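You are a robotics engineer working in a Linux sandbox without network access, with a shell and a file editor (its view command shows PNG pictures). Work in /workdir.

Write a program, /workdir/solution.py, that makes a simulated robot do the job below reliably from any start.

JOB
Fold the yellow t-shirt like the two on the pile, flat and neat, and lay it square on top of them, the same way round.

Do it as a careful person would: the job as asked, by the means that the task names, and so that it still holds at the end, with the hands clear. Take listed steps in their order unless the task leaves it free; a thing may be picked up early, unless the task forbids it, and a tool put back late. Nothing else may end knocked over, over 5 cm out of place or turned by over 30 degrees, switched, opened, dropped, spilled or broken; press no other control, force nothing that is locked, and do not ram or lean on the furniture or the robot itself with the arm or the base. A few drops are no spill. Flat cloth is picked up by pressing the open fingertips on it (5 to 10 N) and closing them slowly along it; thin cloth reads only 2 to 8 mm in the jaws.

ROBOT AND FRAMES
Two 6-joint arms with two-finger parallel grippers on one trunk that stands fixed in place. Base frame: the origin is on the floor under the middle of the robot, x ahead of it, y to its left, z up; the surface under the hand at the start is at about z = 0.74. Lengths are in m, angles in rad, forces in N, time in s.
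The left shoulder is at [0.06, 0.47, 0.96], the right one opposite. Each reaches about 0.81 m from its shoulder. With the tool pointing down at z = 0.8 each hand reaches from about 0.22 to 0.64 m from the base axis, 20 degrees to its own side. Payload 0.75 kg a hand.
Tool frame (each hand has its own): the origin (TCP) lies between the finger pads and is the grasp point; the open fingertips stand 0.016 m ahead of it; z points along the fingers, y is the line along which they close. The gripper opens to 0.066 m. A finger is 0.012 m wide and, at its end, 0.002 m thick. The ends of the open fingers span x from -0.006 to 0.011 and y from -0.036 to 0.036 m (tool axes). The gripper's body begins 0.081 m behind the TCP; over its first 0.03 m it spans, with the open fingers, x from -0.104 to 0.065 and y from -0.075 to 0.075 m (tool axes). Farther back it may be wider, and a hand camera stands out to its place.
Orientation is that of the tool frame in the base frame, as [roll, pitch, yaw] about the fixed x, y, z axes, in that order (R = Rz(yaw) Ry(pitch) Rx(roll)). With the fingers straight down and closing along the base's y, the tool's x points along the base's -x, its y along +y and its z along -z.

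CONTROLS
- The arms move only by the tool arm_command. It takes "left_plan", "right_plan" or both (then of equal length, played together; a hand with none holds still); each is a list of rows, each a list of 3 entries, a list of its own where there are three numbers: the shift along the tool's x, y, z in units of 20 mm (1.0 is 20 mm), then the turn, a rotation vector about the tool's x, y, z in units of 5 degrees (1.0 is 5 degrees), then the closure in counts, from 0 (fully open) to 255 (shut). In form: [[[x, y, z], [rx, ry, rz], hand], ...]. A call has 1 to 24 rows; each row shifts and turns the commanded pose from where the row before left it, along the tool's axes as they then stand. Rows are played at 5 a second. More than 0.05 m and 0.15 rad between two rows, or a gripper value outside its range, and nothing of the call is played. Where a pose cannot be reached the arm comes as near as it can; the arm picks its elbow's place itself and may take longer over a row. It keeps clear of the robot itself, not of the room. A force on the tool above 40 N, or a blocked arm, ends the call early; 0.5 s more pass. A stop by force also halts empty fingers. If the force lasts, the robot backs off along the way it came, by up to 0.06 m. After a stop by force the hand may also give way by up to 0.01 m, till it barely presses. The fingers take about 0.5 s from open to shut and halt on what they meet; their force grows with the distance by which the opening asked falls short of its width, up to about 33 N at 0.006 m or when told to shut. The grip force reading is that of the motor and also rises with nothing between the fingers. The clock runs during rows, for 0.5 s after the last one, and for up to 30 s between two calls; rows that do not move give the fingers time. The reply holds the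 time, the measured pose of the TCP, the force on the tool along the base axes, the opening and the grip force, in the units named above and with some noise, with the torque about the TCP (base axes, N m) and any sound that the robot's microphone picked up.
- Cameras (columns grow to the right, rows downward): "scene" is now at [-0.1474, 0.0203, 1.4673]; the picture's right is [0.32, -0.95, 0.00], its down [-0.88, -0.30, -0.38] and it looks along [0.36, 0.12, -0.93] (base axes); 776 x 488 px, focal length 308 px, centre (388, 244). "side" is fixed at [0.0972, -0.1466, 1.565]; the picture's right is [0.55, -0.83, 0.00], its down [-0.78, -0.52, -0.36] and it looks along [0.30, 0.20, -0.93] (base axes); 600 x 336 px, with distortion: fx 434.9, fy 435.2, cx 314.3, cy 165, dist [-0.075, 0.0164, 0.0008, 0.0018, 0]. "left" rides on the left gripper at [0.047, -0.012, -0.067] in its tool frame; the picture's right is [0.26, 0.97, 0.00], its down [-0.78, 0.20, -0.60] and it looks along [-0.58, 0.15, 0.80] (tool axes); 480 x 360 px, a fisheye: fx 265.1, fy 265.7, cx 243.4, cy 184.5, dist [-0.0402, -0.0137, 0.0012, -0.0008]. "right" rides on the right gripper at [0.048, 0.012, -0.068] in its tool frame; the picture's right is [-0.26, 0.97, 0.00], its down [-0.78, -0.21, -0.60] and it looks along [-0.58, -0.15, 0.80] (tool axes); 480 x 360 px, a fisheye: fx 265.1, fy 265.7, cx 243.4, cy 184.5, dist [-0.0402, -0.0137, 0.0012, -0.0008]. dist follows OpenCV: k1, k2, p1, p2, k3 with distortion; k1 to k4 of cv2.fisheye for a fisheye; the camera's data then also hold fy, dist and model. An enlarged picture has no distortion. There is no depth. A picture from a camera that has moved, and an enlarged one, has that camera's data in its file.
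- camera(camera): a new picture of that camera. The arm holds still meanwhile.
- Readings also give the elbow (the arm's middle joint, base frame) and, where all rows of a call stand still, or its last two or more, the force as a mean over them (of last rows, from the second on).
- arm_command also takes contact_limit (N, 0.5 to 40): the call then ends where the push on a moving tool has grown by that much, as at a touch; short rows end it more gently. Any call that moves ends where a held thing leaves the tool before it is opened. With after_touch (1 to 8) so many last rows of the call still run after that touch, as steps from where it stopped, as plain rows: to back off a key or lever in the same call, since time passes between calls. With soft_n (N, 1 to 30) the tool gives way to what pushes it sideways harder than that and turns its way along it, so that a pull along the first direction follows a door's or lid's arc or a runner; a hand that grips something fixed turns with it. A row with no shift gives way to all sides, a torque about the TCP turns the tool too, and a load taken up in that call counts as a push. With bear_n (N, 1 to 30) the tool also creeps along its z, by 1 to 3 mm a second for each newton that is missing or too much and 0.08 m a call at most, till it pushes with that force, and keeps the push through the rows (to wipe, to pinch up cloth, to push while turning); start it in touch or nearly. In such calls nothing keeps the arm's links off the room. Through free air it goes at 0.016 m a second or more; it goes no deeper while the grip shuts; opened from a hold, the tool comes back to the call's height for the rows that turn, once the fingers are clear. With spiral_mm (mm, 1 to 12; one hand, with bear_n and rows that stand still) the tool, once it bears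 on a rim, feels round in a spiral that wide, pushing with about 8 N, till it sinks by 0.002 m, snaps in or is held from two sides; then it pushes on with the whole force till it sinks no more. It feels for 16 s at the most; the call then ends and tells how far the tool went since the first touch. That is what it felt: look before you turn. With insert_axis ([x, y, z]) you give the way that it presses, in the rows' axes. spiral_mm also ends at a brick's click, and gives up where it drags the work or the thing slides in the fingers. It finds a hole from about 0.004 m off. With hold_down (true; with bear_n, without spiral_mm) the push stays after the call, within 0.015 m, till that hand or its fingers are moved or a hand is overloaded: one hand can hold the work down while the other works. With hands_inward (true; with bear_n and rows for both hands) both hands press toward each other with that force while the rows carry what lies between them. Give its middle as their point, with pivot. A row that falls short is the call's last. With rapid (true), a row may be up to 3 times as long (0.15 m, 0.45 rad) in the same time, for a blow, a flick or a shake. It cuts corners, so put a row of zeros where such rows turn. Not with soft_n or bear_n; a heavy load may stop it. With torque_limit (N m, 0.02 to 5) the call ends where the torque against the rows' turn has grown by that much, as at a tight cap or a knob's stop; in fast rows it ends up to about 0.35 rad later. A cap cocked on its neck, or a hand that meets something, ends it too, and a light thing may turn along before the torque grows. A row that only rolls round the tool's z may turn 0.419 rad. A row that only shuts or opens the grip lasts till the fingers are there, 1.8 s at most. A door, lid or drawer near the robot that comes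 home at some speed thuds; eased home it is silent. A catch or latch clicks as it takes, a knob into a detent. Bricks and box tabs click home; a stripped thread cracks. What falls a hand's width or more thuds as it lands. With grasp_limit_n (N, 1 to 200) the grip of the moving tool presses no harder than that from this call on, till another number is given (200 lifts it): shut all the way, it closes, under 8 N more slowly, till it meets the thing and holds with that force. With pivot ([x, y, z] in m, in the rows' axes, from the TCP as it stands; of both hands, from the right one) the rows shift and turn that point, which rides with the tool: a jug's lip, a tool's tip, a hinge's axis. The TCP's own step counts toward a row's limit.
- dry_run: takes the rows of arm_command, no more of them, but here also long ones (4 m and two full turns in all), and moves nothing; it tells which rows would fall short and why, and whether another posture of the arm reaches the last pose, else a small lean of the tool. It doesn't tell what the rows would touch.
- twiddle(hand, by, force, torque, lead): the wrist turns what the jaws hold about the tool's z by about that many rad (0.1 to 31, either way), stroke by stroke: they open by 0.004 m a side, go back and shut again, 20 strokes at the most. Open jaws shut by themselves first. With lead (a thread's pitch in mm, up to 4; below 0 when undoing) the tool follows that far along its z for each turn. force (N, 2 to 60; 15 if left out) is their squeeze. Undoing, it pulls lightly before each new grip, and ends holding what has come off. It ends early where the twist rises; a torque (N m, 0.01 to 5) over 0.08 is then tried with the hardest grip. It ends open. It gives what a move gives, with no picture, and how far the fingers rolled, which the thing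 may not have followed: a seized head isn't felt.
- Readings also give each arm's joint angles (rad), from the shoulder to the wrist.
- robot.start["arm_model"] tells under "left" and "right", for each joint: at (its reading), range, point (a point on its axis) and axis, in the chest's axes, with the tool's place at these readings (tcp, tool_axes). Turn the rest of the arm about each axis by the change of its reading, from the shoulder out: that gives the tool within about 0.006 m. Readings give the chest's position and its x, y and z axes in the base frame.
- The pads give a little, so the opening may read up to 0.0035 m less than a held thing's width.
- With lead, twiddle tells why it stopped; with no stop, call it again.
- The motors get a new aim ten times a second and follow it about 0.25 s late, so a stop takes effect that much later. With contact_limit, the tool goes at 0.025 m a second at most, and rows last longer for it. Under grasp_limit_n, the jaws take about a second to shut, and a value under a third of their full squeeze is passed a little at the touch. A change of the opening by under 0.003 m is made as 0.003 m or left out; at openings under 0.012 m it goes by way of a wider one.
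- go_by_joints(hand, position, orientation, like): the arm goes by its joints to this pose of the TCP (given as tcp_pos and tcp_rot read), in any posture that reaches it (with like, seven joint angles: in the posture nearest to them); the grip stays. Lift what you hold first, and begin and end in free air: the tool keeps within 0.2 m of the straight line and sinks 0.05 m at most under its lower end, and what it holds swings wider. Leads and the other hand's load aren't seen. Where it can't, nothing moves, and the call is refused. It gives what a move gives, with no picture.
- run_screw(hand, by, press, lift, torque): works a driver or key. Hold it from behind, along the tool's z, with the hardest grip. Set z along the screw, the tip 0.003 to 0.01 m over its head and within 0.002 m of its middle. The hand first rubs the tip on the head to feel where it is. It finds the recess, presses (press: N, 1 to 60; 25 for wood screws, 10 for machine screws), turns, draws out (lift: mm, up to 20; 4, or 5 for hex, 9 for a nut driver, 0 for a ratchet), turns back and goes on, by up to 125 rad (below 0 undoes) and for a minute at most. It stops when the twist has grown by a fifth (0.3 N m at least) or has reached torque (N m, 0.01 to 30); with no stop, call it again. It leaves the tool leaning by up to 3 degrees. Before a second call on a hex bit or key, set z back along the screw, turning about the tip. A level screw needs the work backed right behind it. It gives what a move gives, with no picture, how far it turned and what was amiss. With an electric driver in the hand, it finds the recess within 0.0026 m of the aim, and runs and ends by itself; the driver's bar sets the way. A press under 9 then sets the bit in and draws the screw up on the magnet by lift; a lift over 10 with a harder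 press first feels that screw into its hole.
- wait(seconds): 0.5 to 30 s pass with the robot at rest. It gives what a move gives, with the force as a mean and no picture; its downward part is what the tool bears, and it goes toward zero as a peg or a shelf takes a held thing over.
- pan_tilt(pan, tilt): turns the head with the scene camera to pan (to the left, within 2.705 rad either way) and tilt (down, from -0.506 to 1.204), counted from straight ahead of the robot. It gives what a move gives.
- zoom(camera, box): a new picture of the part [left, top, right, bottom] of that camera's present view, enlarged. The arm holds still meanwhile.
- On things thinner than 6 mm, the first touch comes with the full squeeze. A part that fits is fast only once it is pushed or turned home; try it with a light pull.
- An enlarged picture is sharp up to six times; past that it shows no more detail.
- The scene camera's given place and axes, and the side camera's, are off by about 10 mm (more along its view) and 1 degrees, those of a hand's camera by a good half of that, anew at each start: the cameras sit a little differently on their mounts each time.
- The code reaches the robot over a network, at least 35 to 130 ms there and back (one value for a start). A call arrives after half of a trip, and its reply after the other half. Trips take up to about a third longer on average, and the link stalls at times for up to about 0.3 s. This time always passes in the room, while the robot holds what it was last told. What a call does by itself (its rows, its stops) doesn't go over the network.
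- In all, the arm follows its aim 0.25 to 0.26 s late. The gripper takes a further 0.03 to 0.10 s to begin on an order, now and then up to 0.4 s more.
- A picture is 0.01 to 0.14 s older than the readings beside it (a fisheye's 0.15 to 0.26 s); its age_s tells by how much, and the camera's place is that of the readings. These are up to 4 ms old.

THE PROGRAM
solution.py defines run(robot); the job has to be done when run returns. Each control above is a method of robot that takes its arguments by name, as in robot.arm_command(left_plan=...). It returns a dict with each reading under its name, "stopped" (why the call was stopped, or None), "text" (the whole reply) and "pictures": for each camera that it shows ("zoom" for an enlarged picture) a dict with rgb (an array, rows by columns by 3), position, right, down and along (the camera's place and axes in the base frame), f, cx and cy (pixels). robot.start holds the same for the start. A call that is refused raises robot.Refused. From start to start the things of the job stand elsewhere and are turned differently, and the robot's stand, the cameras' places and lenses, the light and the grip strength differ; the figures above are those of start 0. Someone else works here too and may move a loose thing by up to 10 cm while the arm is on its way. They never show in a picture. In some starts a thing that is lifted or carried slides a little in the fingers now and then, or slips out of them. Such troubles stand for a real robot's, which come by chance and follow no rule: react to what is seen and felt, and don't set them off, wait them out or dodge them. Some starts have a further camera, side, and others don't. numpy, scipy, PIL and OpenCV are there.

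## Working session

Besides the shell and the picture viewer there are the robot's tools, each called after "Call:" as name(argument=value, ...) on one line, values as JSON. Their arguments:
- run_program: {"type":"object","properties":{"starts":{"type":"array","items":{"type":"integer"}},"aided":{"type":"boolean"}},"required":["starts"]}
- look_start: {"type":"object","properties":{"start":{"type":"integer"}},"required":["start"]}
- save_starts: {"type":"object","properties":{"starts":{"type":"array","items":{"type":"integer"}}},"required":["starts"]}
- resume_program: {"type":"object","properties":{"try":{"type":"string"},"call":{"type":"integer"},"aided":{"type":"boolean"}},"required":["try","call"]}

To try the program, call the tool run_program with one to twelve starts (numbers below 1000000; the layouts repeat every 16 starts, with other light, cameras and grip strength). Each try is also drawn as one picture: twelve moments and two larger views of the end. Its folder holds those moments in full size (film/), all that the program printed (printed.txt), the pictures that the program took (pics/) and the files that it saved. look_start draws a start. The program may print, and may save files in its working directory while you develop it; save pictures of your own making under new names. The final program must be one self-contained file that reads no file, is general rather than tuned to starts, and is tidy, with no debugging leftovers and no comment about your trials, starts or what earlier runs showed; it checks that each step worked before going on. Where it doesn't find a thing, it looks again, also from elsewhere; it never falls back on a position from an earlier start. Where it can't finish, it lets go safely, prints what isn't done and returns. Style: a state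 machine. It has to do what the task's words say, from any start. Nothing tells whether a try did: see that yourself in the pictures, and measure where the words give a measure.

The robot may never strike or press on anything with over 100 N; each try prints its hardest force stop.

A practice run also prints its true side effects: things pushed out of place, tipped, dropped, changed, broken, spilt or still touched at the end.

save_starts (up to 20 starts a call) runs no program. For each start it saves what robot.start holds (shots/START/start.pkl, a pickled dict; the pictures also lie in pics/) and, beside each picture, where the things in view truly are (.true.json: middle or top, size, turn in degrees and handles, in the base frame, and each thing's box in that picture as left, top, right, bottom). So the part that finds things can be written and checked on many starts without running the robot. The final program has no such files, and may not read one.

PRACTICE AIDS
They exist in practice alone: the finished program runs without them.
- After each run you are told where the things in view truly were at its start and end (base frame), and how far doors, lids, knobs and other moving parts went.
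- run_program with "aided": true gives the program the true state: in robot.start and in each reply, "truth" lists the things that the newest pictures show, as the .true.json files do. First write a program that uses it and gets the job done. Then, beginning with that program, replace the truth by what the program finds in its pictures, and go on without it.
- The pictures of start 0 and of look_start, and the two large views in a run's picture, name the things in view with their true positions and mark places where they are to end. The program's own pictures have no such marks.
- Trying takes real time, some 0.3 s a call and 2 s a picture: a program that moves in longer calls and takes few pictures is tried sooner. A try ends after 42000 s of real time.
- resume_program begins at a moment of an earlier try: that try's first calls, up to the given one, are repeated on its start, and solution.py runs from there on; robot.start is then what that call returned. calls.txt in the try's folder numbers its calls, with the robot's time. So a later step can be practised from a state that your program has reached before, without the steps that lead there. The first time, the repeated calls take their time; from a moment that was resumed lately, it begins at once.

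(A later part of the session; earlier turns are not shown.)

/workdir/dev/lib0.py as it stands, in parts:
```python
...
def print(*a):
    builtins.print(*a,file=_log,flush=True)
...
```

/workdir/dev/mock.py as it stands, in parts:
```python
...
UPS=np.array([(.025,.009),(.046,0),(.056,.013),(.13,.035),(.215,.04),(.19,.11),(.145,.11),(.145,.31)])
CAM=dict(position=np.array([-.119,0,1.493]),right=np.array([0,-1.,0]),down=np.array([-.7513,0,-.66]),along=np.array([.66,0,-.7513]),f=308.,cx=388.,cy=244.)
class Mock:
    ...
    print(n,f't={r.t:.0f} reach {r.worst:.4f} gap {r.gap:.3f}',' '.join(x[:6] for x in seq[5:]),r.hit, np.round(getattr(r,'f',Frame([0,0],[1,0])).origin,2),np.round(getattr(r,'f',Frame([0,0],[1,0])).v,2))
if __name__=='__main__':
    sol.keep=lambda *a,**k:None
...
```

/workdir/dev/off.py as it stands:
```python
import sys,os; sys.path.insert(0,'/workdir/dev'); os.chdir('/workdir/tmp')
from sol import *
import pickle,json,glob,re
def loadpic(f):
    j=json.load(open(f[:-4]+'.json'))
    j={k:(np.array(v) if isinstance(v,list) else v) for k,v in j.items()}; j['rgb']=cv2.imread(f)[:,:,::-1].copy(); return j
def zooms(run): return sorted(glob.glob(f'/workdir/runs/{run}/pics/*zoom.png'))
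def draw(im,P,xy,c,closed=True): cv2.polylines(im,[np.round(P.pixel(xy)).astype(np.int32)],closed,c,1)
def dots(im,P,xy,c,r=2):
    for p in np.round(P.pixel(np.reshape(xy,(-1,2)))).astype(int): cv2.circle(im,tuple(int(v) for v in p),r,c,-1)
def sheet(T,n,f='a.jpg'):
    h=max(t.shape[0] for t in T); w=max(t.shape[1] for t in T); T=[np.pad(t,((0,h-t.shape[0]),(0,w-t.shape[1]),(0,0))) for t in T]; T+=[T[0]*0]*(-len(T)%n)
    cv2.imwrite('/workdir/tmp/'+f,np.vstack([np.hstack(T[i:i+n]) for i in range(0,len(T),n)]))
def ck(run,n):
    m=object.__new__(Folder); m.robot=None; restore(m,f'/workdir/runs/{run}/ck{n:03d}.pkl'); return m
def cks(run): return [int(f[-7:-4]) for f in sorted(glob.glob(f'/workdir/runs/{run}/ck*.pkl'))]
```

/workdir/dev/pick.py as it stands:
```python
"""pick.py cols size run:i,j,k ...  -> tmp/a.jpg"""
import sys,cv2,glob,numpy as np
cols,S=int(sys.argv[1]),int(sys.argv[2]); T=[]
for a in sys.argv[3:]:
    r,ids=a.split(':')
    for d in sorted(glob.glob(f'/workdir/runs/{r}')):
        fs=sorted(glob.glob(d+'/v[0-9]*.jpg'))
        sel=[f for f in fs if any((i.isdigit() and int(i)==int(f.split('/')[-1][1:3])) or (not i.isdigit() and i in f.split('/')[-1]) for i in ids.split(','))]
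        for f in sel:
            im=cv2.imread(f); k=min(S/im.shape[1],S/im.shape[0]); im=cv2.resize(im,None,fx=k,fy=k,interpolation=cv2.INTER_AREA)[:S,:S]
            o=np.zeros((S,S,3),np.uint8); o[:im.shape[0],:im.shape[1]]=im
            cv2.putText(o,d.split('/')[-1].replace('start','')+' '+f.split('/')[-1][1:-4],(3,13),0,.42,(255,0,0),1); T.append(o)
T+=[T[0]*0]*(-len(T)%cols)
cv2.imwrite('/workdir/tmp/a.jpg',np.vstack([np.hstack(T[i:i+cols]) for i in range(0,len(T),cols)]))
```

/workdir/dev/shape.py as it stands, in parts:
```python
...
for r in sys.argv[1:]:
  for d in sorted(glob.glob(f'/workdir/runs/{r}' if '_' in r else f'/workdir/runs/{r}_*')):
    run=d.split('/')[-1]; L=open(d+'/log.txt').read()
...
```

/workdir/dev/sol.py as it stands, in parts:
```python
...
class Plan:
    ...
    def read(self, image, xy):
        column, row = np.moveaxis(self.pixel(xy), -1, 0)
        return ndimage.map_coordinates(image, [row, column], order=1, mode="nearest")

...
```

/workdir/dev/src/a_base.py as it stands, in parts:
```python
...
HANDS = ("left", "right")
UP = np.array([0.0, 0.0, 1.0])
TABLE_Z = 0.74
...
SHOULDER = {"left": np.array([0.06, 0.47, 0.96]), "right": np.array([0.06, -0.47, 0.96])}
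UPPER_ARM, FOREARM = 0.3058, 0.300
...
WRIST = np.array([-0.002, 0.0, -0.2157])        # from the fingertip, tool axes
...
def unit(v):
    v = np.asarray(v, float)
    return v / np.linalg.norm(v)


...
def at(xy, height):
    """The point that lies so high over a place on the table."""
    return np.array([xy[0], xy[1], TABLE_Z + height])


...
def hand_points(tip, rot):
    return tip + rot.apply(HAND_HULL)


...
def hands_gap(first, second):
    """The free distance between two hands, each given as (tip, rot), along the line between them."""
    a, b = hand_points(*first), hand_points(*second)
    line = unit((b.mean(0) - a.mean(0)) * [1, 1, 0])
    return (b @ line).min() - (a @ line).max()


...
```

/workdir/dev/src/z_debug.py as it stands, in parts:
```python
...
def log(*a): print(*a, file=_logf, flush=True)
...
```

```bash
cd /workdir; cat > dev/hv.py <<'E'
"""hv.py RUN state [size]: hand views before each pinch, redrawn from above, with the scene camera's outline"""
from off import *
def fish(p,P):
    q=(P-np.asarray(p['position']))@np.array([p['right'],p['down'],p['along']]).T
    r=np.hypot(q[...,0],q[...,1]); th=np.arctan2(r,q[...,2]); k=p['dist']; td=th*(1+k[0]*th**2+k[1]*th**4+k[2]*th**6+k[3]*th**8)
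    return np.stack([p['cx']+p['f']*q[...,0]/r*td,p['cy']+p.get('fy',p['f'])*q[...,1]/r*td],-1).astype(np.float32)
if __name__=='__main__':
  T=[]
  for d in sorted(sum([glob.glob(f'/workdir/runs/{r}' if '_' in r else f'/workdir/runs/{r}_*') for r in sys.argv[1].split(',')],[])):
    for f in sorted(glob.glob(d+'/hv*.pkl')):
        h=pickle.load(open(f,'rb'))
        if sys.argv[2] not in h['state']: continue
        for hand,(p,(tip,rot,o),off) in h['views'].items():
            c=tip[:2]; st=(110-np.arange(220))*.0007; xy=np.stack(np.meshgrid(c[0]+st,c[1]+st,indexing='ij'),-1)
            px=fish(p,np.dstack([xy-off[:2],np.full((220,220),TABLE_Z+.005)])); im=cv2.remap(p['rgb'],px[...,0],px[...,1],cv2.INTER_LINEAR)[:,:,::-1].copy()
            q=np.round((110-(h['outline']-c)/.0007)[:,::-1]).astype(np.int32); cv2.polylines(im,[q],True,(0,0,255),1); cv2.circle(im,(110,110),3,(255,0,0),1)
            cv2.putText(im,d.split('start')[-1]+' '+hand[0]+' '+f[-7:-4],(3,13),0,.45,(255,255,255),1); T.append(im)
  sheet(T,8)
E
python3 dev/hv.py 026 crease; cp tmp/a.jpg tmp/b.jpg; python3 dev/pick.py 4 400 026_start78:assess,hang; cp tmp/a.jpg tmp/c.jpg; python3 dev/hv.py 026_start78 e
```

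```text
(no output)
```

View /workdir/tmp/b.jpg

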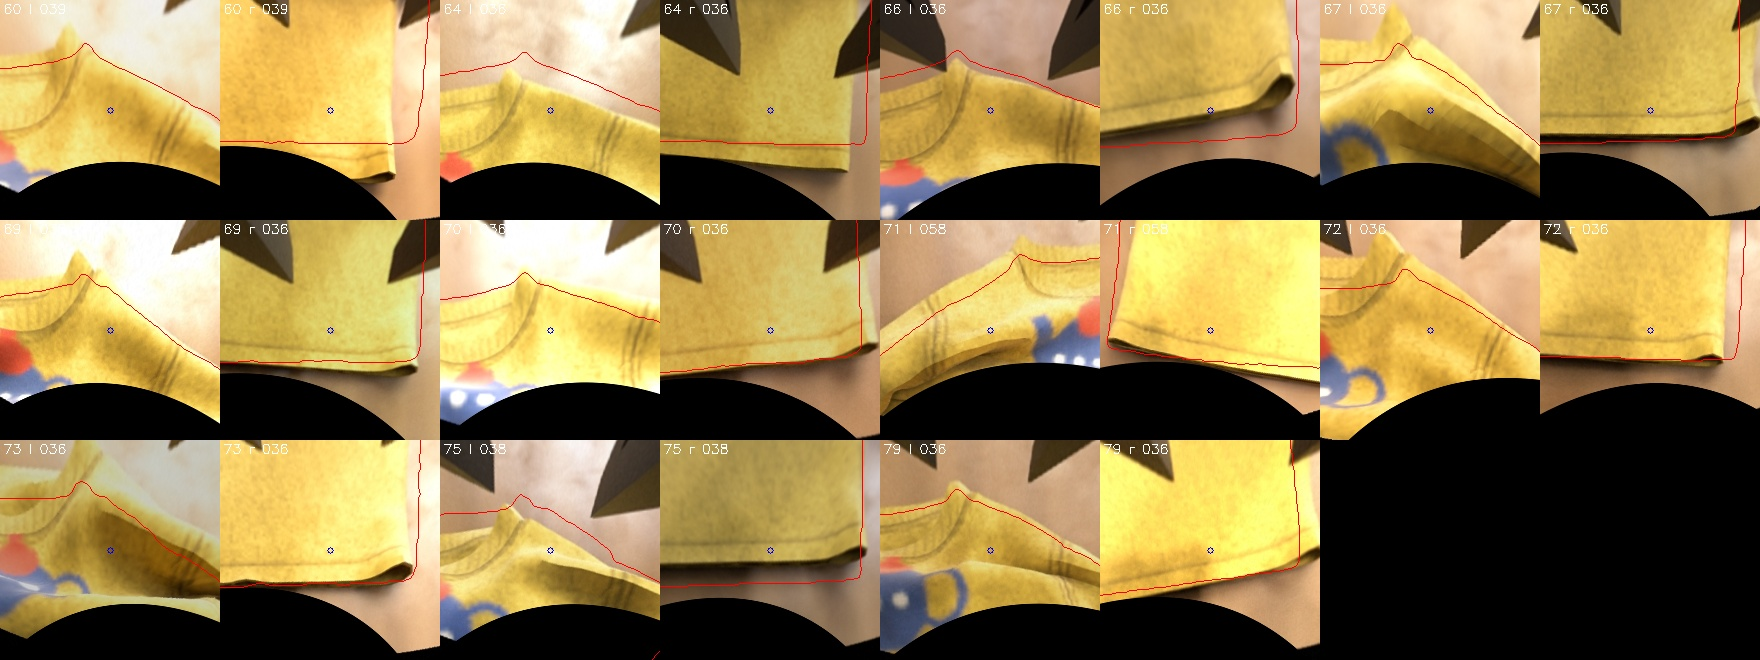

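View /workdir/tmp/c.jpg

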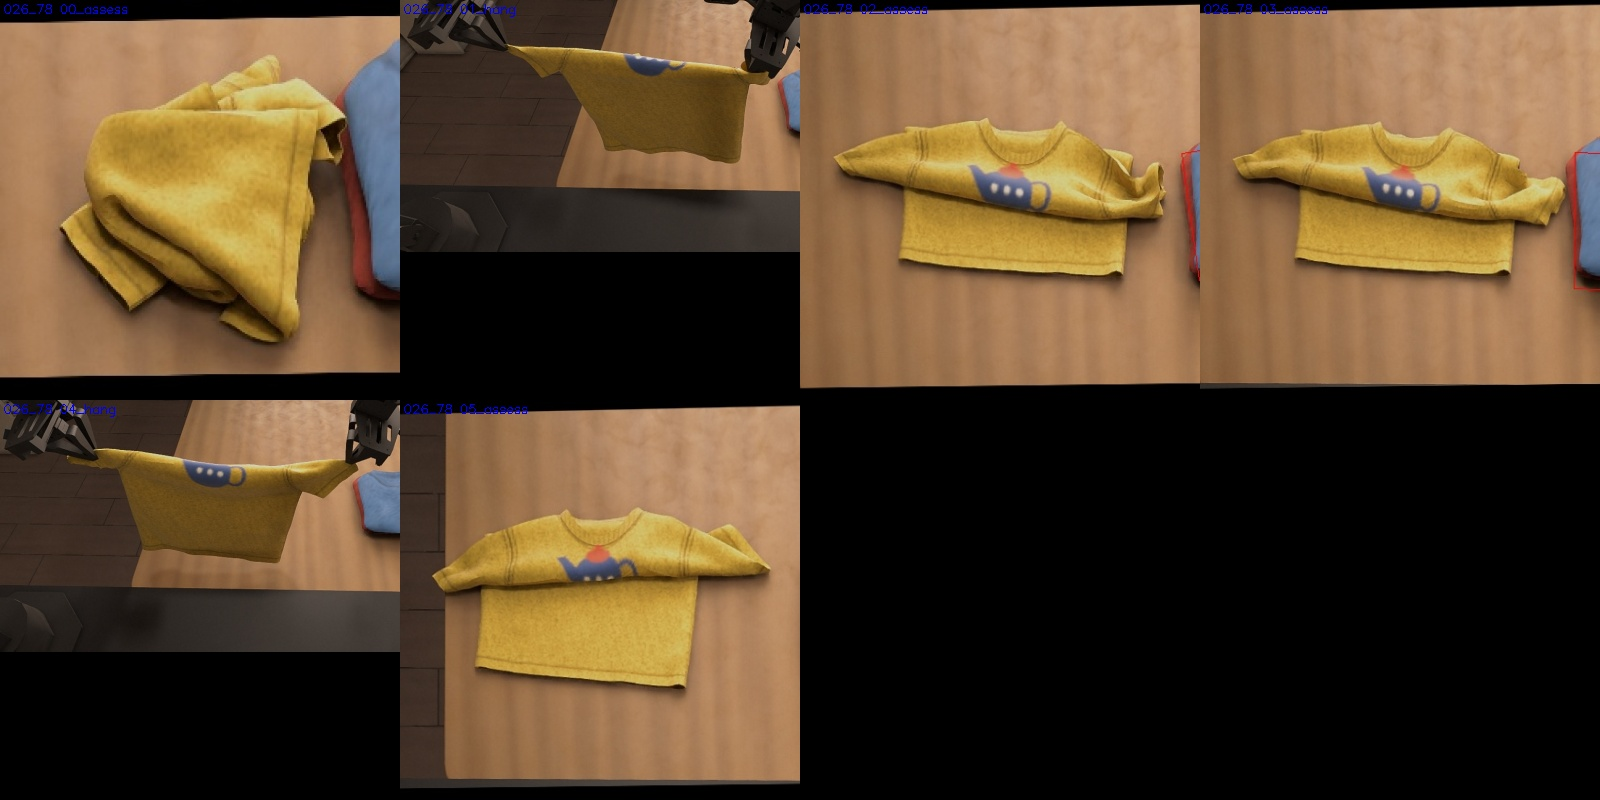

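View /workdir/tmp/a.jpg

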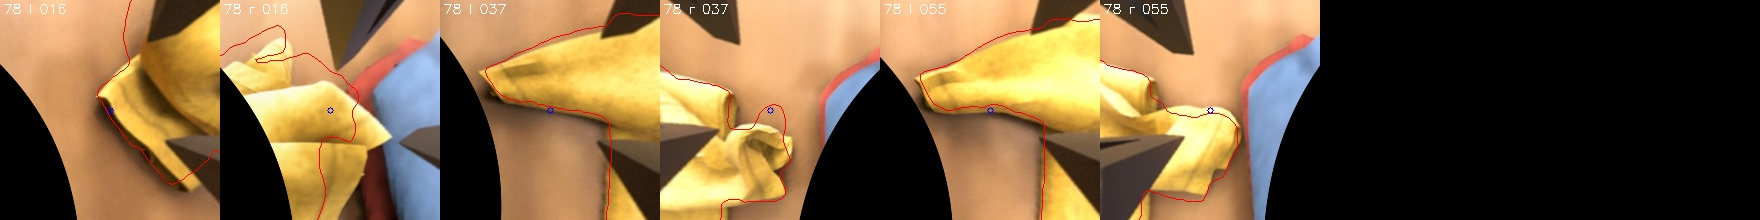

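```bash
cd /workdir; cat > tmp/t2.py <<'E'
import sys; sys.path.insert(0,'/workdir/dev')
from off import *
def forearm(hand,tip,rot):
    w=tip+rot.apply(WRIST); s=SHOULDER[hand]; d=w-s; L=np.linalg.norm(d); e=d/L
    a=(UPPER_ARM**2-FOREARM**2+L*L)/(2*L); n=unit(UP-e*e[2]); el=s+a*e+np.sqrt(max(UPPER_ARM**2-a*a,0))*n
    return w+np.linspace(0,1,16)[:,None]*(el-w)
for d in sorted(glob.glob('/workdir/runs/02[056]_*')):
    L=open(d+'/log.txt').read().splitlines()
    for i,l in enumerate(L):
        if l.startswith('   pinch') and any('hang_by_crease' in x for x in L[i-4:i]):
            v=[np.array(x.split(),float) for x in re.findall(r'\[([^\]]*)\]',l)]; P={}
            for h,k in zip(HANDS,(0,4)):
                z,y=unit(v[k+2]),unit(v[k+3]); P[h]=(at(v[k+1],0),Rotation.from_matrix(np.column_stack([np.cross(y,z),y,z])))
            g=[np.linalg.norm(forearm(a,*P[a])[:,None]-hand_points(*P[b]),axis=-1).min() for a,b in (HANDS,HANDS[::-1])]
            print(d[-11:],np.round(g,3),f"gap {hands_gap(*P.values()):.3f}",np.round(v[0]-v[4],3),'FAIL' if 'meet the other' in L[i+2] else '')
E
python3 tmp/t2.py; python3 dev/pick.py 4 400 026_start60:held 026_start71:assess
```

```text
020_start20 [0.056 0.186] gap 0.017 [0.223 0.005] 
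020_start47 [0.076 0.194] gap 0.026 [0.184 0.01 ] 
020_start49 [0.07  0.193] gap 0.026 [ 0.233 -0.016] 
020_start50 [0.102 0.241] gap 0.079 [ 0.241 -0.018] 
020_start53 [0.058 0.179] gap 0.012 [ 0.221 -0.009] 
020_start54 [0.06 0.18] gap 0.016 [ 0.225 -0.003] 
020_start56 [0.104 0.246] gap 0.085 [ 0.265 -0.017] 
020_start57 [0.065 0.191] gap 0.024 [0.216 0.   ] 
020_start59 [0.065 0.19 ] gap 0.023 [ 0.198 -0.013] 
020_start60 [0.058 0.181] gap 0.016 [ 0.224 -0.027] 
025_start20 [0.06  0.185] gap 0.013 [ 0.231 -0.005] 
025_start20 [0.101 0.222] gap 0.058 [0.32  0.007] 
025_start30 [0.062 0.191] gap 0.025 [ 0.216 -0.006] 
025_start45 [0.059 0.184] gap 0.013 [ 0.245 -0.016] 
025_start49 [0.055 0.192] gap 0.022 [ 0.255 -0.045] 
025_start55 [0.061 0.192] gap 0.023 [ 0.245 -0.017] 
025_start60 [0.057 0.186] gap 0.018 [ 0.222 -0.04 ] 
025_start60 [0.057 0.189] gap 0.022 [ 0.209 -0.05 ] 
026_start60 [0.059 0.192] gap 0.022 [ 0.244 -0.01 ] 
026_start64 [0.069 0.182] gap 0.012 [ 0.26  -0.004] 
026_start66 [0.109 0.238] gap 0.071 [0.232 0.018] 
026_start67 [0.071 0.187] gap 0.020 [0.209 0.001] 
026_start69 [0.064 0.183] gap 0.012 [ 0.246 -0.004] 
026_start70 [0.066 0.181] gap 0.015 [0.238 0.02 ] 
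026_start71 [0.048 0.182] gap 0.015 [ 0.227 -0.03 ] FAIL
026_start71 [0.047 0.181] gap 0.014 [ 0.226 -0.03 ] FAIL
026_start71 [0.047 0.18 ] gap 0.012 [ 0.225 -0.028] FAIL
026_start71 [0.061 0.194] gap 0.027 [ 0.225 -0.028] 
026_start72 [0.076 0.214] gap 0.050 [ 0.243 -0.012] 
026_start73 [0.061 0.191] gap 0.022 [0.228 0.005] 
026_start75 [0.059 0.179] gap 0.013 [0.204 0.002] 
026_start79 [0.068 0.18 ] gap 0.014 [0.204 0.022] 
```

View /workdir/tmp/a.jpg

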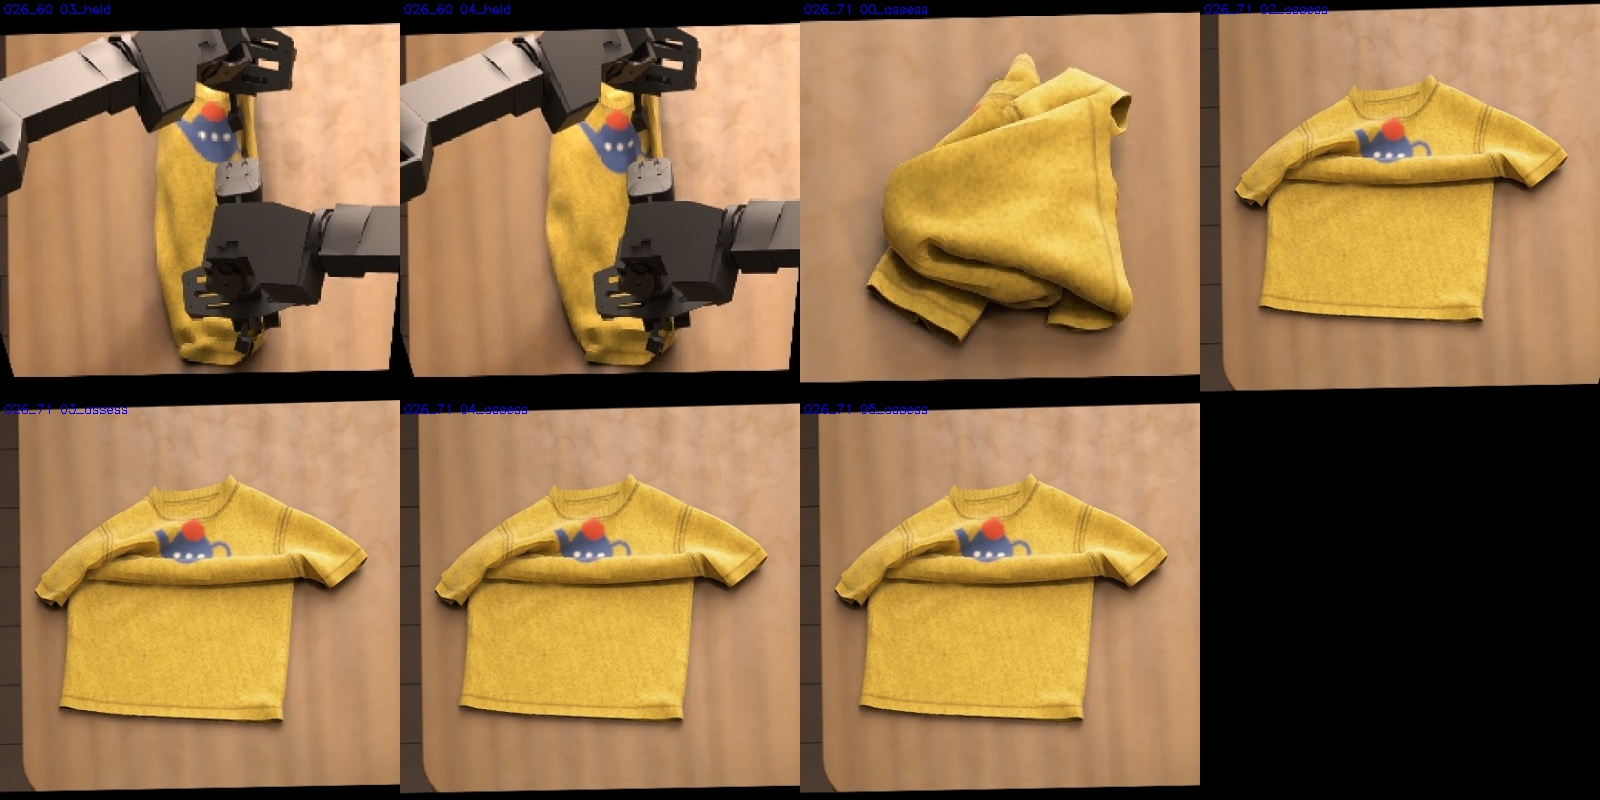

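```bash
cd /workdir; ls; ls dev dev/src; wc -l dev/src/*
```

```text
dev
pics
runs
shots
solution.py
start0
tmp
dev:
__pycache__
build.py
film.py
hv.py
last.sh
layouts.py
lib0.py
mock.py
off.py
pick.py
rows.py
shape.py
show.sh
sol.py
src
src_012
src_013
src_019
src_020
src_025
stack.py
x_cal.py
x_e.py
x_par.py
x_run.py
x_var.py

dev/src:
a_base.py
b_camera.py
c_scene.py
d_shirt.py
e_plan.py
f_machine.py
z_debug.py
  277 dev/src/a_base.py
  107 dev/src/b_camera.py
  115 dev/src/c_scene.py
  168 dev/src/d_shirt.py
  202 dev/src/e_plan.py
  518 dev/src/f_machine.py
   89 dev/src/z_debug.py
 1476 total
```

```bash
cd /workdir; cat dev/src/a_base.py dev/src/b_camera.py
```

```text
"""Spread a crumpled t-shirt, fold it like the shirts on the pile and lay it on top of them.

The shirt is hung from two far ends till it falls open, and laid face up. Both hands then take it
along one of its two long creases and lay it down in a zigzag, which tucks both sides and sleeves
under. This strip is lifted by its middle, so that it hangs folded in half, and laid on the pile.
A pile that not both hands can reach is slid nearer first, and back at the end. Each step starts
from a new picture, and each result is measured before the next step begins.
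"""
import itertools
from collections import namedtuple

import cv2
import numpy as np
from scipy import ndimage
from scipy.optimize import least_squares
from scipy.spatial import cKDTree
from scipy.spatial.transform import Rotation
from scipy.stats import siegelslopes

HANDS = ("left", "right")
UP = np.array([0.0, 0.0, 1.0])
TABLE_Z = 0.74
PILE_HEIGHT, PACKET_HEIGHT = 0.04, 0.02

# The robot.
SHOULDER = {"left": np.array([0.06, 0.47, 0.96]), "right": np.array([0.06, -0.47, 0.96])}
UPPER_ARM, FOREARM = 0.3058, 0.300
LOWEST_UPPER_ARM = np.radians(9.7)
FINGERTIP = np.array([0.002, 0.0, 0.016])       # from the TCP, tool axes
WRIST = np.array([-0.002, 0.0, -0.2157])        # from the fingertip, tool axes
FULL_OPENING = 0.066
ANY_CLOTH, FOUR_LAYERS = 0.0006, 0.004          # the least openings at which the shut fingers hold so much
DECK_X, DECK_Z = 0.175, 0.84                    # front edge and top of the robot's own deck
STEEPEST_PITCH = 0.8
# Outer points of a hand, from the fingertip in tool axes.
HAND_HULL = np.array([[x, y * side, z] for side in (-1, 1) for x, y, z in (
    (0.018, 0.030, -0.040), (-0.018, 0.030, -0.040), (0.030, 0.045, -0.070), (-0.030, 0.045, -0.070),
    (0.035, 0.075, -0.097), (-0.035, 0.075, -0.097), (0.063, 0.020, -0.076), (0.040, 0.075, -0.130),
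    (-0.080, 0.025, -0.100), (-0.125, 0.025, -0.105), (-0.125, 0.025, -0.150), (-0.045, 0.040, -0.216),
    (0.045, 0.040, -0.216))])


class StepFailed(Exception):
    """A step did not work; the state machine lets go and looks again."""


class NotFound(StepFailed):
    """Something is not in view; the state machine looks again from another pose of the head."""


# ---------------------------------------------------------------- geometry

def unit(v):
    v = np.asarray(v, float)
    return v / np.linalg.norm(v)


def heading(angle):
    return np.array([np.cos(angle), np.sin(angle)])


def angle_of(v):
    return np.arctan2(v[1], v[0])


def left_of(v):
    return np.array([-v[1], v[0]])


def wrap(angle, period=2 * np.pi):
    return (angle + period / 2) % period - period / 2


def at(xy, height):
    """The point that lies so high over a place on the table."""
    return np.array([xy[0], xy[1], TABLE_Z + height])


def depth_in(polygon, points):
    """How far points lie inside a convex polygon (below zero: outside)."""
    edges = np.roll(polygon, -1, axis=0) - polygon
    normals = np.stack([-edges[:, 1], edges[:, 0]], 1) / np.linalg.norm(edges, axis=1)[:, None]
    if (polygon.mean(0) - polygon[0]) @ normals[0] < 0:
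        normals = -normals
    return (np.asarray(points)[..., :2] @ normals.T - (polygon * normals).sum(1)).min(-1)


class Frame:
    """Axes on the table: v runs from a garment's collar toward its hem, u across it."""

    def __init__(self, origin, along):
        self.origin = np.asarray(origin, float)
        self.v = unit(along)
        self.u = left_of(self.v)

    def world(self, uv):
        return self.origin + np.asarray(uv, float) @ np.array([self.u, self.v])

    def local(self, xy):
        return (np.asarray(xy)[..., :2] - self.origin) @ np.array([self.u, self.v]).T


# ---------------------------------------------------------------- reach

def tool_rotation(yaw, pitch=0.0):
    """Fingers down, closing across the heading yaw, and pitched to point along that heading."""
    return Rotation.from_euler("ZY", [yaw, np.pi - pitch])


def azimuth(hand, point):
    return angle_of(np.asarray(point)[:2] - SHOULDER[hand][:2])


def wrist_range(height):
    """How far from the shoulder's axis the wrist gets at a height over the shoulder."""
    straight = np.sqrt(np.maximum((UPPER_ARM + FOREARM - 0.005) ** 2 - height ** 2, 0))
    drop = np.maximum(UPPER_ARM * np.sin(LOWEST_UPPER_ARM) - height, 0)
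    bent = UPPER_ARM * np.cos(LOWEST_UPPER_ARM) + np.sqrt(np.maximum(FOREARM ** 2 - drop ** 2, 0))
    return np.minimum(straight, bent)


def reach_margin(hand, tip, rot):
    wrist = tip + rot.apply(WRIST) - SHOULDER[hand]
    return wrist_range(wrist[..., 2]) - np.hypot(wrist[..., 0], wrist[..., 1])


def longest_tilt(height):
    """The tool's tilt that reaches farthest with the hand still clear of the table."""
    return np.interp(height, [0.0, 0.02, 0.06, 0.25], [STEEPEST_PITCH, 0.9, 1.1, 1.5])


def best_margin(hand, xy, height):
    """The reach to spare at places over the table when the tool tilts as far as it may."""
    tilt = longest_tilt(height)
    wrist_height = TABLE_Z + height - WRIST[2] * np.cos(tilt) - SHOULDER[hand][2]
    limit = wrist_range(wrist_height) - WRIST[2] * np.sin(tilt)
    return limit - np.linalg.norm(np.asarray(xy) - SHOULDER[hand][:2], axis=-1)


def within_reach(hand, tip):
    """A point that lies a little beyond a hand's reach, drawn in toward its shoulder."""
    missing = np.clip(0.003 - best_margin(hand, tip[:2], tip[2] - TABLE_Z), 0.0, 0.03)
    return tip - np.r_[missing * heading(azimuth(hand, tip)), 0.0]


def leaned(hand, tip, rot):
    """The orientation nearest to rot in which the hand reaches tip."""
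    if reach_margin(hand, tip, rot) >= 0:
        return rot
    tilt = longest_tilt(tip[2] - TABLE_Z)
    goal = np.r_[heading(azimuth(hand, tip)) * np.sin(tilt), -np.cos(tilt)]
    fingers = rot.apply(UP)
    turn = unit(np.cross(fingers, goal) + 1e-9) * np.arccos(np.clip(fingers @ goal, -1, 1))
    options = Rotation.from_rotvec(np.linspace(0, 1, 41)[:, None] * turn) * rot
    reached = np.flatnonzero(reach_margin(hand, tip, options) >= 0)
    if not len(reached):
        raise StepFailed(f"the {hand} hand cannot reach {np.round(tip, 3)}")
    return options[int(reached[0])]


def hand_points(tip, rot):
    return tip + rot.apply(HAND_HULL)


def depth_in_deck(points):
    return np.minimum(DECK_X + 0.018 - points[..., 0], DECK_Z + 0.015 - points[..., 2]).max(-1)


def feasible(hand, tip, rot):
    """The orientation nearest to rot in which the hand reaches tip and leans clear of the robot's deck."""
    for lean in np.arange(0, 0.7, 0.03):
        option = leaned(hand, tip, Rotation.from_rotvec([0, lean, 0]) * rot)
        if depth_in_deck(hand_points(tip, option)) < 0:
            return option
    raise StepFailed(f"the {hand} hand would touch the robot's deck")


def hands_gap(first, second):
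    """The free distance between two hands, each given as (tip, rot), along the line between them."""
    a, b = hand_points(*first), hand_points(*second)
    line = unit((b.mean(0) - a.mean(0)) * [1, 1, 0])
    return (b @ line).min() - (a @ line).max()


# ---------------------------------------------------------------- arms

Waypoint = namedtuple("Waypoint", "tip rot opening", defaults=(None, None, None))


class Arms:
    """Moves both hands through fingertip waypoints and keeps track of what they were told."""

    def __init__(self, robot):
        self.robot = robot
        self.reading = robot.start
        self.offset = {hand: np.zeros(3) for hand in HANDS}
        self.aim = {hand: self.measured(hand) for hand in HANDS}

    def shift_readings(self, offsets):
        """Takes into account that the fingertips truly lie beside where they are read."""
        for hand, offset in offsets.items():
            self.offset[hand] = self.offset[hand] + np.r_[offset, 0.0]
            self.aim[hand] = self.aim[hand]._replace(tip=self.aim[hand].tip + np.r_[offset, 0.0])

    def measured(self, hand):
        rot = Rotation.from_euler("xyz", self.reading[f"{hand}_tcp_rot"])
        tip = np.array(self.reading[f"{hand}_tcp_pos"]) + rot.apply(FINGERTIP) + self.offset[hand]
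        return Waypoint(tip, rot, self.reading[f"{hand}_opening"])

    def lag(self, hand):
        return self.measured(hand).tip - self.aim[hand].tip

    def height(self, hand):
        return self.measured(hand).tip[2] - TABLE_Z

    def holds(self, hand, least=ANY_CLOTH):
        return self.aim[hand].opening < 0.001 and self.measured(hand).opening > least

    def span(self):
        return np.linalg.norm(self.measured("left").tip - self.measured("right").tip)

    def move(self, routes, speed=0.24):
        """Routes maps hands to equally many waypoints; what a waypoint leaves out is kept."""
        last = {hand: self.aim[hand] for hand in routes}
        steps = []
        for targets in zip(*routes.values()):
            goal = {hand: Waypoint(*(old if new is None else new for old, new in zip(last[hand], target)))
                    for hand, target in zip(routes, targets)}
            steps += self._between(last, goal, speed * 0.2)
            last = goal
        last = {hand: self.aim[hand] for hand in routes}
        rows = []
        for step in steps:
            goal = {}
            for hand, (tip, rot, opening) in step.items():
                tip = within_reach(hand, tip - self.offset[hand])
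                goal[hand] = Waypoint(tip + self.offset[hand], feasible(hand, tip, rot), opening)
            rows += self._between(last, goal, 0.0485)
            last = goal
        for first in range(0, len(rows), 24):
            self._play(rows[first:first + 24])

    @staticmethod
    def _between(start, goal, longest):
        turns = {hand: (start[hand].rot.inv() * goal[hand].rot).as_rotvec() for hand in goal}
        count = 1
        for hand, turn in turns.items():
            way = np.linalg.norm(goal[hand].tip - start[hand].tip)
            angle = np.linalg.norm(turn)
            count = max(count, (way + 0.016 * angle) / 0.0495, way / longest - 1e-6, angle / 0.147)
        count = int(np.ceil(count))
        return [{hand: Waypoint(start[hand].tip + (goal[hand].tip - start[hand].tip) * share,
                                start[hand].rot * Rotation.from_rotvec(turn * share), goal[hand].opening)
                 for hand, turn in turns.items()} for share in np.arange(1, count + 1) / count]

    def _play(self, rows):
        plans = {}
        for hand in rows[0]:
            plan, old = [], self.aim[hand]
            for new in (row[hand] for row in rows):
                shift = new.tip - new.rot.apply(FINGERTIP) - old.tip + old.rot.apply(FINGERTIP)
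                closure = np.clip(255 * (1 - new.opening / FULL_OPENING), 0, 255)
                plan.append([(old.rot.inv().apply(shift) / 0.02).tolist(),
                             ((old.rot.inv() * new.rot).as_rotvec() / np.radians(5)).tolist(), int(closure)])
                old = new
            plans[f"{hand}_plan"] = plan
        self.reading = self.robot.arm_command(**plans)
        self.aim.update(rows[-1])
        log_move(self, rows)  #D
        missing = max(np.linalg.norm(self.lag(hand)) for hand in rows[0])
        if self.reading["stopped"] or "short by" in self.reading["text"] or missing > 0.05:
            log("   TEXT", [l for l in self.reading["text"].splitlines() if not l.startswith(("left", "right_", "right j", "chest", "head")) or "reach" in l])  #D
            for hand in rows[0]:
                reached = self.measured(hand)
                self.aim[hand] = reached if reached.opening > 0.009 else reached._replace(opening=self.aim[hand].opening)
            if self.reading["stopped"] or missing > 0.025:
                raise StepFailed(self.reading["stopped"] or "a hand fell short of its way")
# ---------------------------------------------------------------- camera

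class View:
    """A picture with its camera, whose place and axes carry the correction found for them."""

    def __init__(self, picture, correction=np.zeros(6)):
        self.picture = picture
        self.rgb = picture["rgb"]
        self.position = np.asarray(picture["position"]) + correction[:3]
        axes = np.array([picture["right"], picture["down"], picture["along"]], float)
        self.axes = Rotation.from_rotvec(correction[3:]).apply(axes)
        self.focal = picture["f"]
        self.centre = np.array([picture["cx"], picture["cy"]])

    def pixel(self, points):
        seen = (np.asarray(points) - self.position) @ self.axes.T
        return self.centre + self.focal * seen[..., :2] / seen[..., 2:]

    def pixels_per_metre(self, point):
        return self.focal / ((point - self.position) @ self.axes[2])

    def ray(self, pixels):
        return self.axes[2] + (np.asarray(pixels) - self.centre) / self.focal @ self.axes[:2]

    def place(self, pixels, height):
        """Where pixels lie on the level that is so high over the table."""
        ray = self.ray(pixels)
        return self.position[:2] + ray[..., :2] * (TABLE_Z + height - self.position[2]) / ray[..., 2:]

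    def sample(self, points):
        """The colours at a grid of points; black where the picture does not reach."""
        pixels = self.pixel(points).astype(np.float32)
        return cv2.remap(self.rgb, pixels[..., 0], pixels[..., 1], cv2.INTER_LINEAR)


class Plan:
    """A picture redrawn as seen from straight above, on one level over the table."""

    def __init__(self, view, centre, half, cell, height=0.005):
        self.view, self.centre, self.cell = view, np.asarray(centre, float), cell
        self.count = int(half / cell)
        steps = (self.count - np.arange(2 * self.count)) * cell
        self.xy = np.stack(np.meshgrid(centre[0] + steps, centre[1] + steps, indexing="ij"), -1)
        self.rgb = view.sample(np.dstack([self.xy, np.full(self.xy.shape[:2], TABLE_Z + height)]))

    def world(self, pixels):
        return self.centre + (self.count - np.asarray(pixels)[..., ::-1]) * self.cell

    def pixel(self, xy):
        return (self.count - (np.asarray(xy)[..., :2] - self.centre) / self.cell)[..., ::-1]

    def read(self, image, xy):
        column, row = np.moveaxis(self.pixel(xy), -1, 0)
        return ndimage.map_coordinates(image, [row, column], order=1, mode="nearest")

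    def fill(self, polygon):
        mask = np.zeros(self.xy.shape[:2], np.uint8)
        return cv2.fillPoly(mask, [np.round(self.pixel(polygon)).astype(np.int32)], 1) > 0


def find_fingertip(view, hand):
    """The pixel of the shut fingers' point, a dark wedge near where the hand is read; or None."""
    cell, reach, radius = 0.0005, 160, 50
    expected = view.pixel(hand.tip)
    ahead = unit(expected - view.pixel(hand.tip - 0.03 * hand.rot.apply(UP)))
    axes = np.array([ahead, left_of(ahead)]) * cell * view.pixels_per_metre(hand.tip)
    grid = np.stack(np.meshgrid(*[np.arange(-reach, reach + 1)] * 2), -1)
    pixels = (expected + grid @ axes).astype(np.float32)
    patch = cv2.remap(view.rgb, pixels[..., 0], pixels[..., 1], cv2.INTER_LINEAR, borderMode=cv2.BORDER_REPLICATE)
    bright = patch.max(2)
    dark = (bright < 0.55 * np.median(bright[:, reach:])).astype(np.uint8)
    outline = largest_contour(cv2.morphologyEx(dark, cv2.MORPH_OPEN, np.ones((3, 3), np.uint8)))
    if not len(outline):
        return None
    dark = cv2.fillPoly(np.zeros(dark.shape, np.float32), [outline], 1.0)
    x, y = np.meshgrid(*[np.arange(-radius, radius + 1)] * 2)
    distance, bearing = np.hypot(x, y), np.degrees(np.abs(np.arctan2(y, x)))
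    inside, around = (distance <= radius) & (bearing > 160), (distance <= radius) & (bearing < 135)
    weights = (inside / inside.sum() - 3 * around / around.sum()) / (0.5 + distance / radius)
    fit = cv2.filter2D(dark, -1, (weights / weights[inside].sum()).astype(np.float32))[radius:-radius, radius:-radius]
    if fit.max() < 0.75:
        return None
    best = max(grid[radius:-radius, radius:-radius][fit >= 0.75], key=lambda place: place[0])
    point = grid[(np.linalg.norm(grid - best, axis=-1) < radius) & (dark > 0)]
    return expected + (point[point[:, 0] >= point[:, 0].max() - 3].mean(0) - [1, 0]) @ axes


def solve_camera(sightings):
    """The camera's correction and each hand's own offset, from four or more sightings that agree; or None.

    A sighting is (hand, tip, picture, pixel).
    """
    def misfit(x, used):
        errors = []
        for hand, tip, picture, pixel in used:
            view = View(picture, x[:6])
            offset = x[6:8] if hand == "left" else x[8:]
            errors += list((view.pixel(tip + np.r_[offset, 0]) - pixel) / view.pixels_per_metre(tip) / 0.002)
        return np.r_[errors, x[:3] / 0.012, x[3:6] / 0.02, x[6:] / 0.004]

    for count in range(len(sightings), 3, -1):
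        fit = min((least_squares(misfit, np.zeros(10), x_scale=0.01, args=(used,))
                   for used in itertools.combinations(sightings, count)), key=lambda fit: fit.cost)
        log("   camera", count, fit.x, f"cost {fit.cost:.1f} worst {np.abs(fit.fun[:-10]).max() * 2:.1f} mm")  #D
        if np.abs(fit.fun[:-10]).max() < 2.5 and fit.cost < 20:
            return fit.x[:6], {"left": fit.x[6:8], "right": fit.x[8:]}
    return None
```

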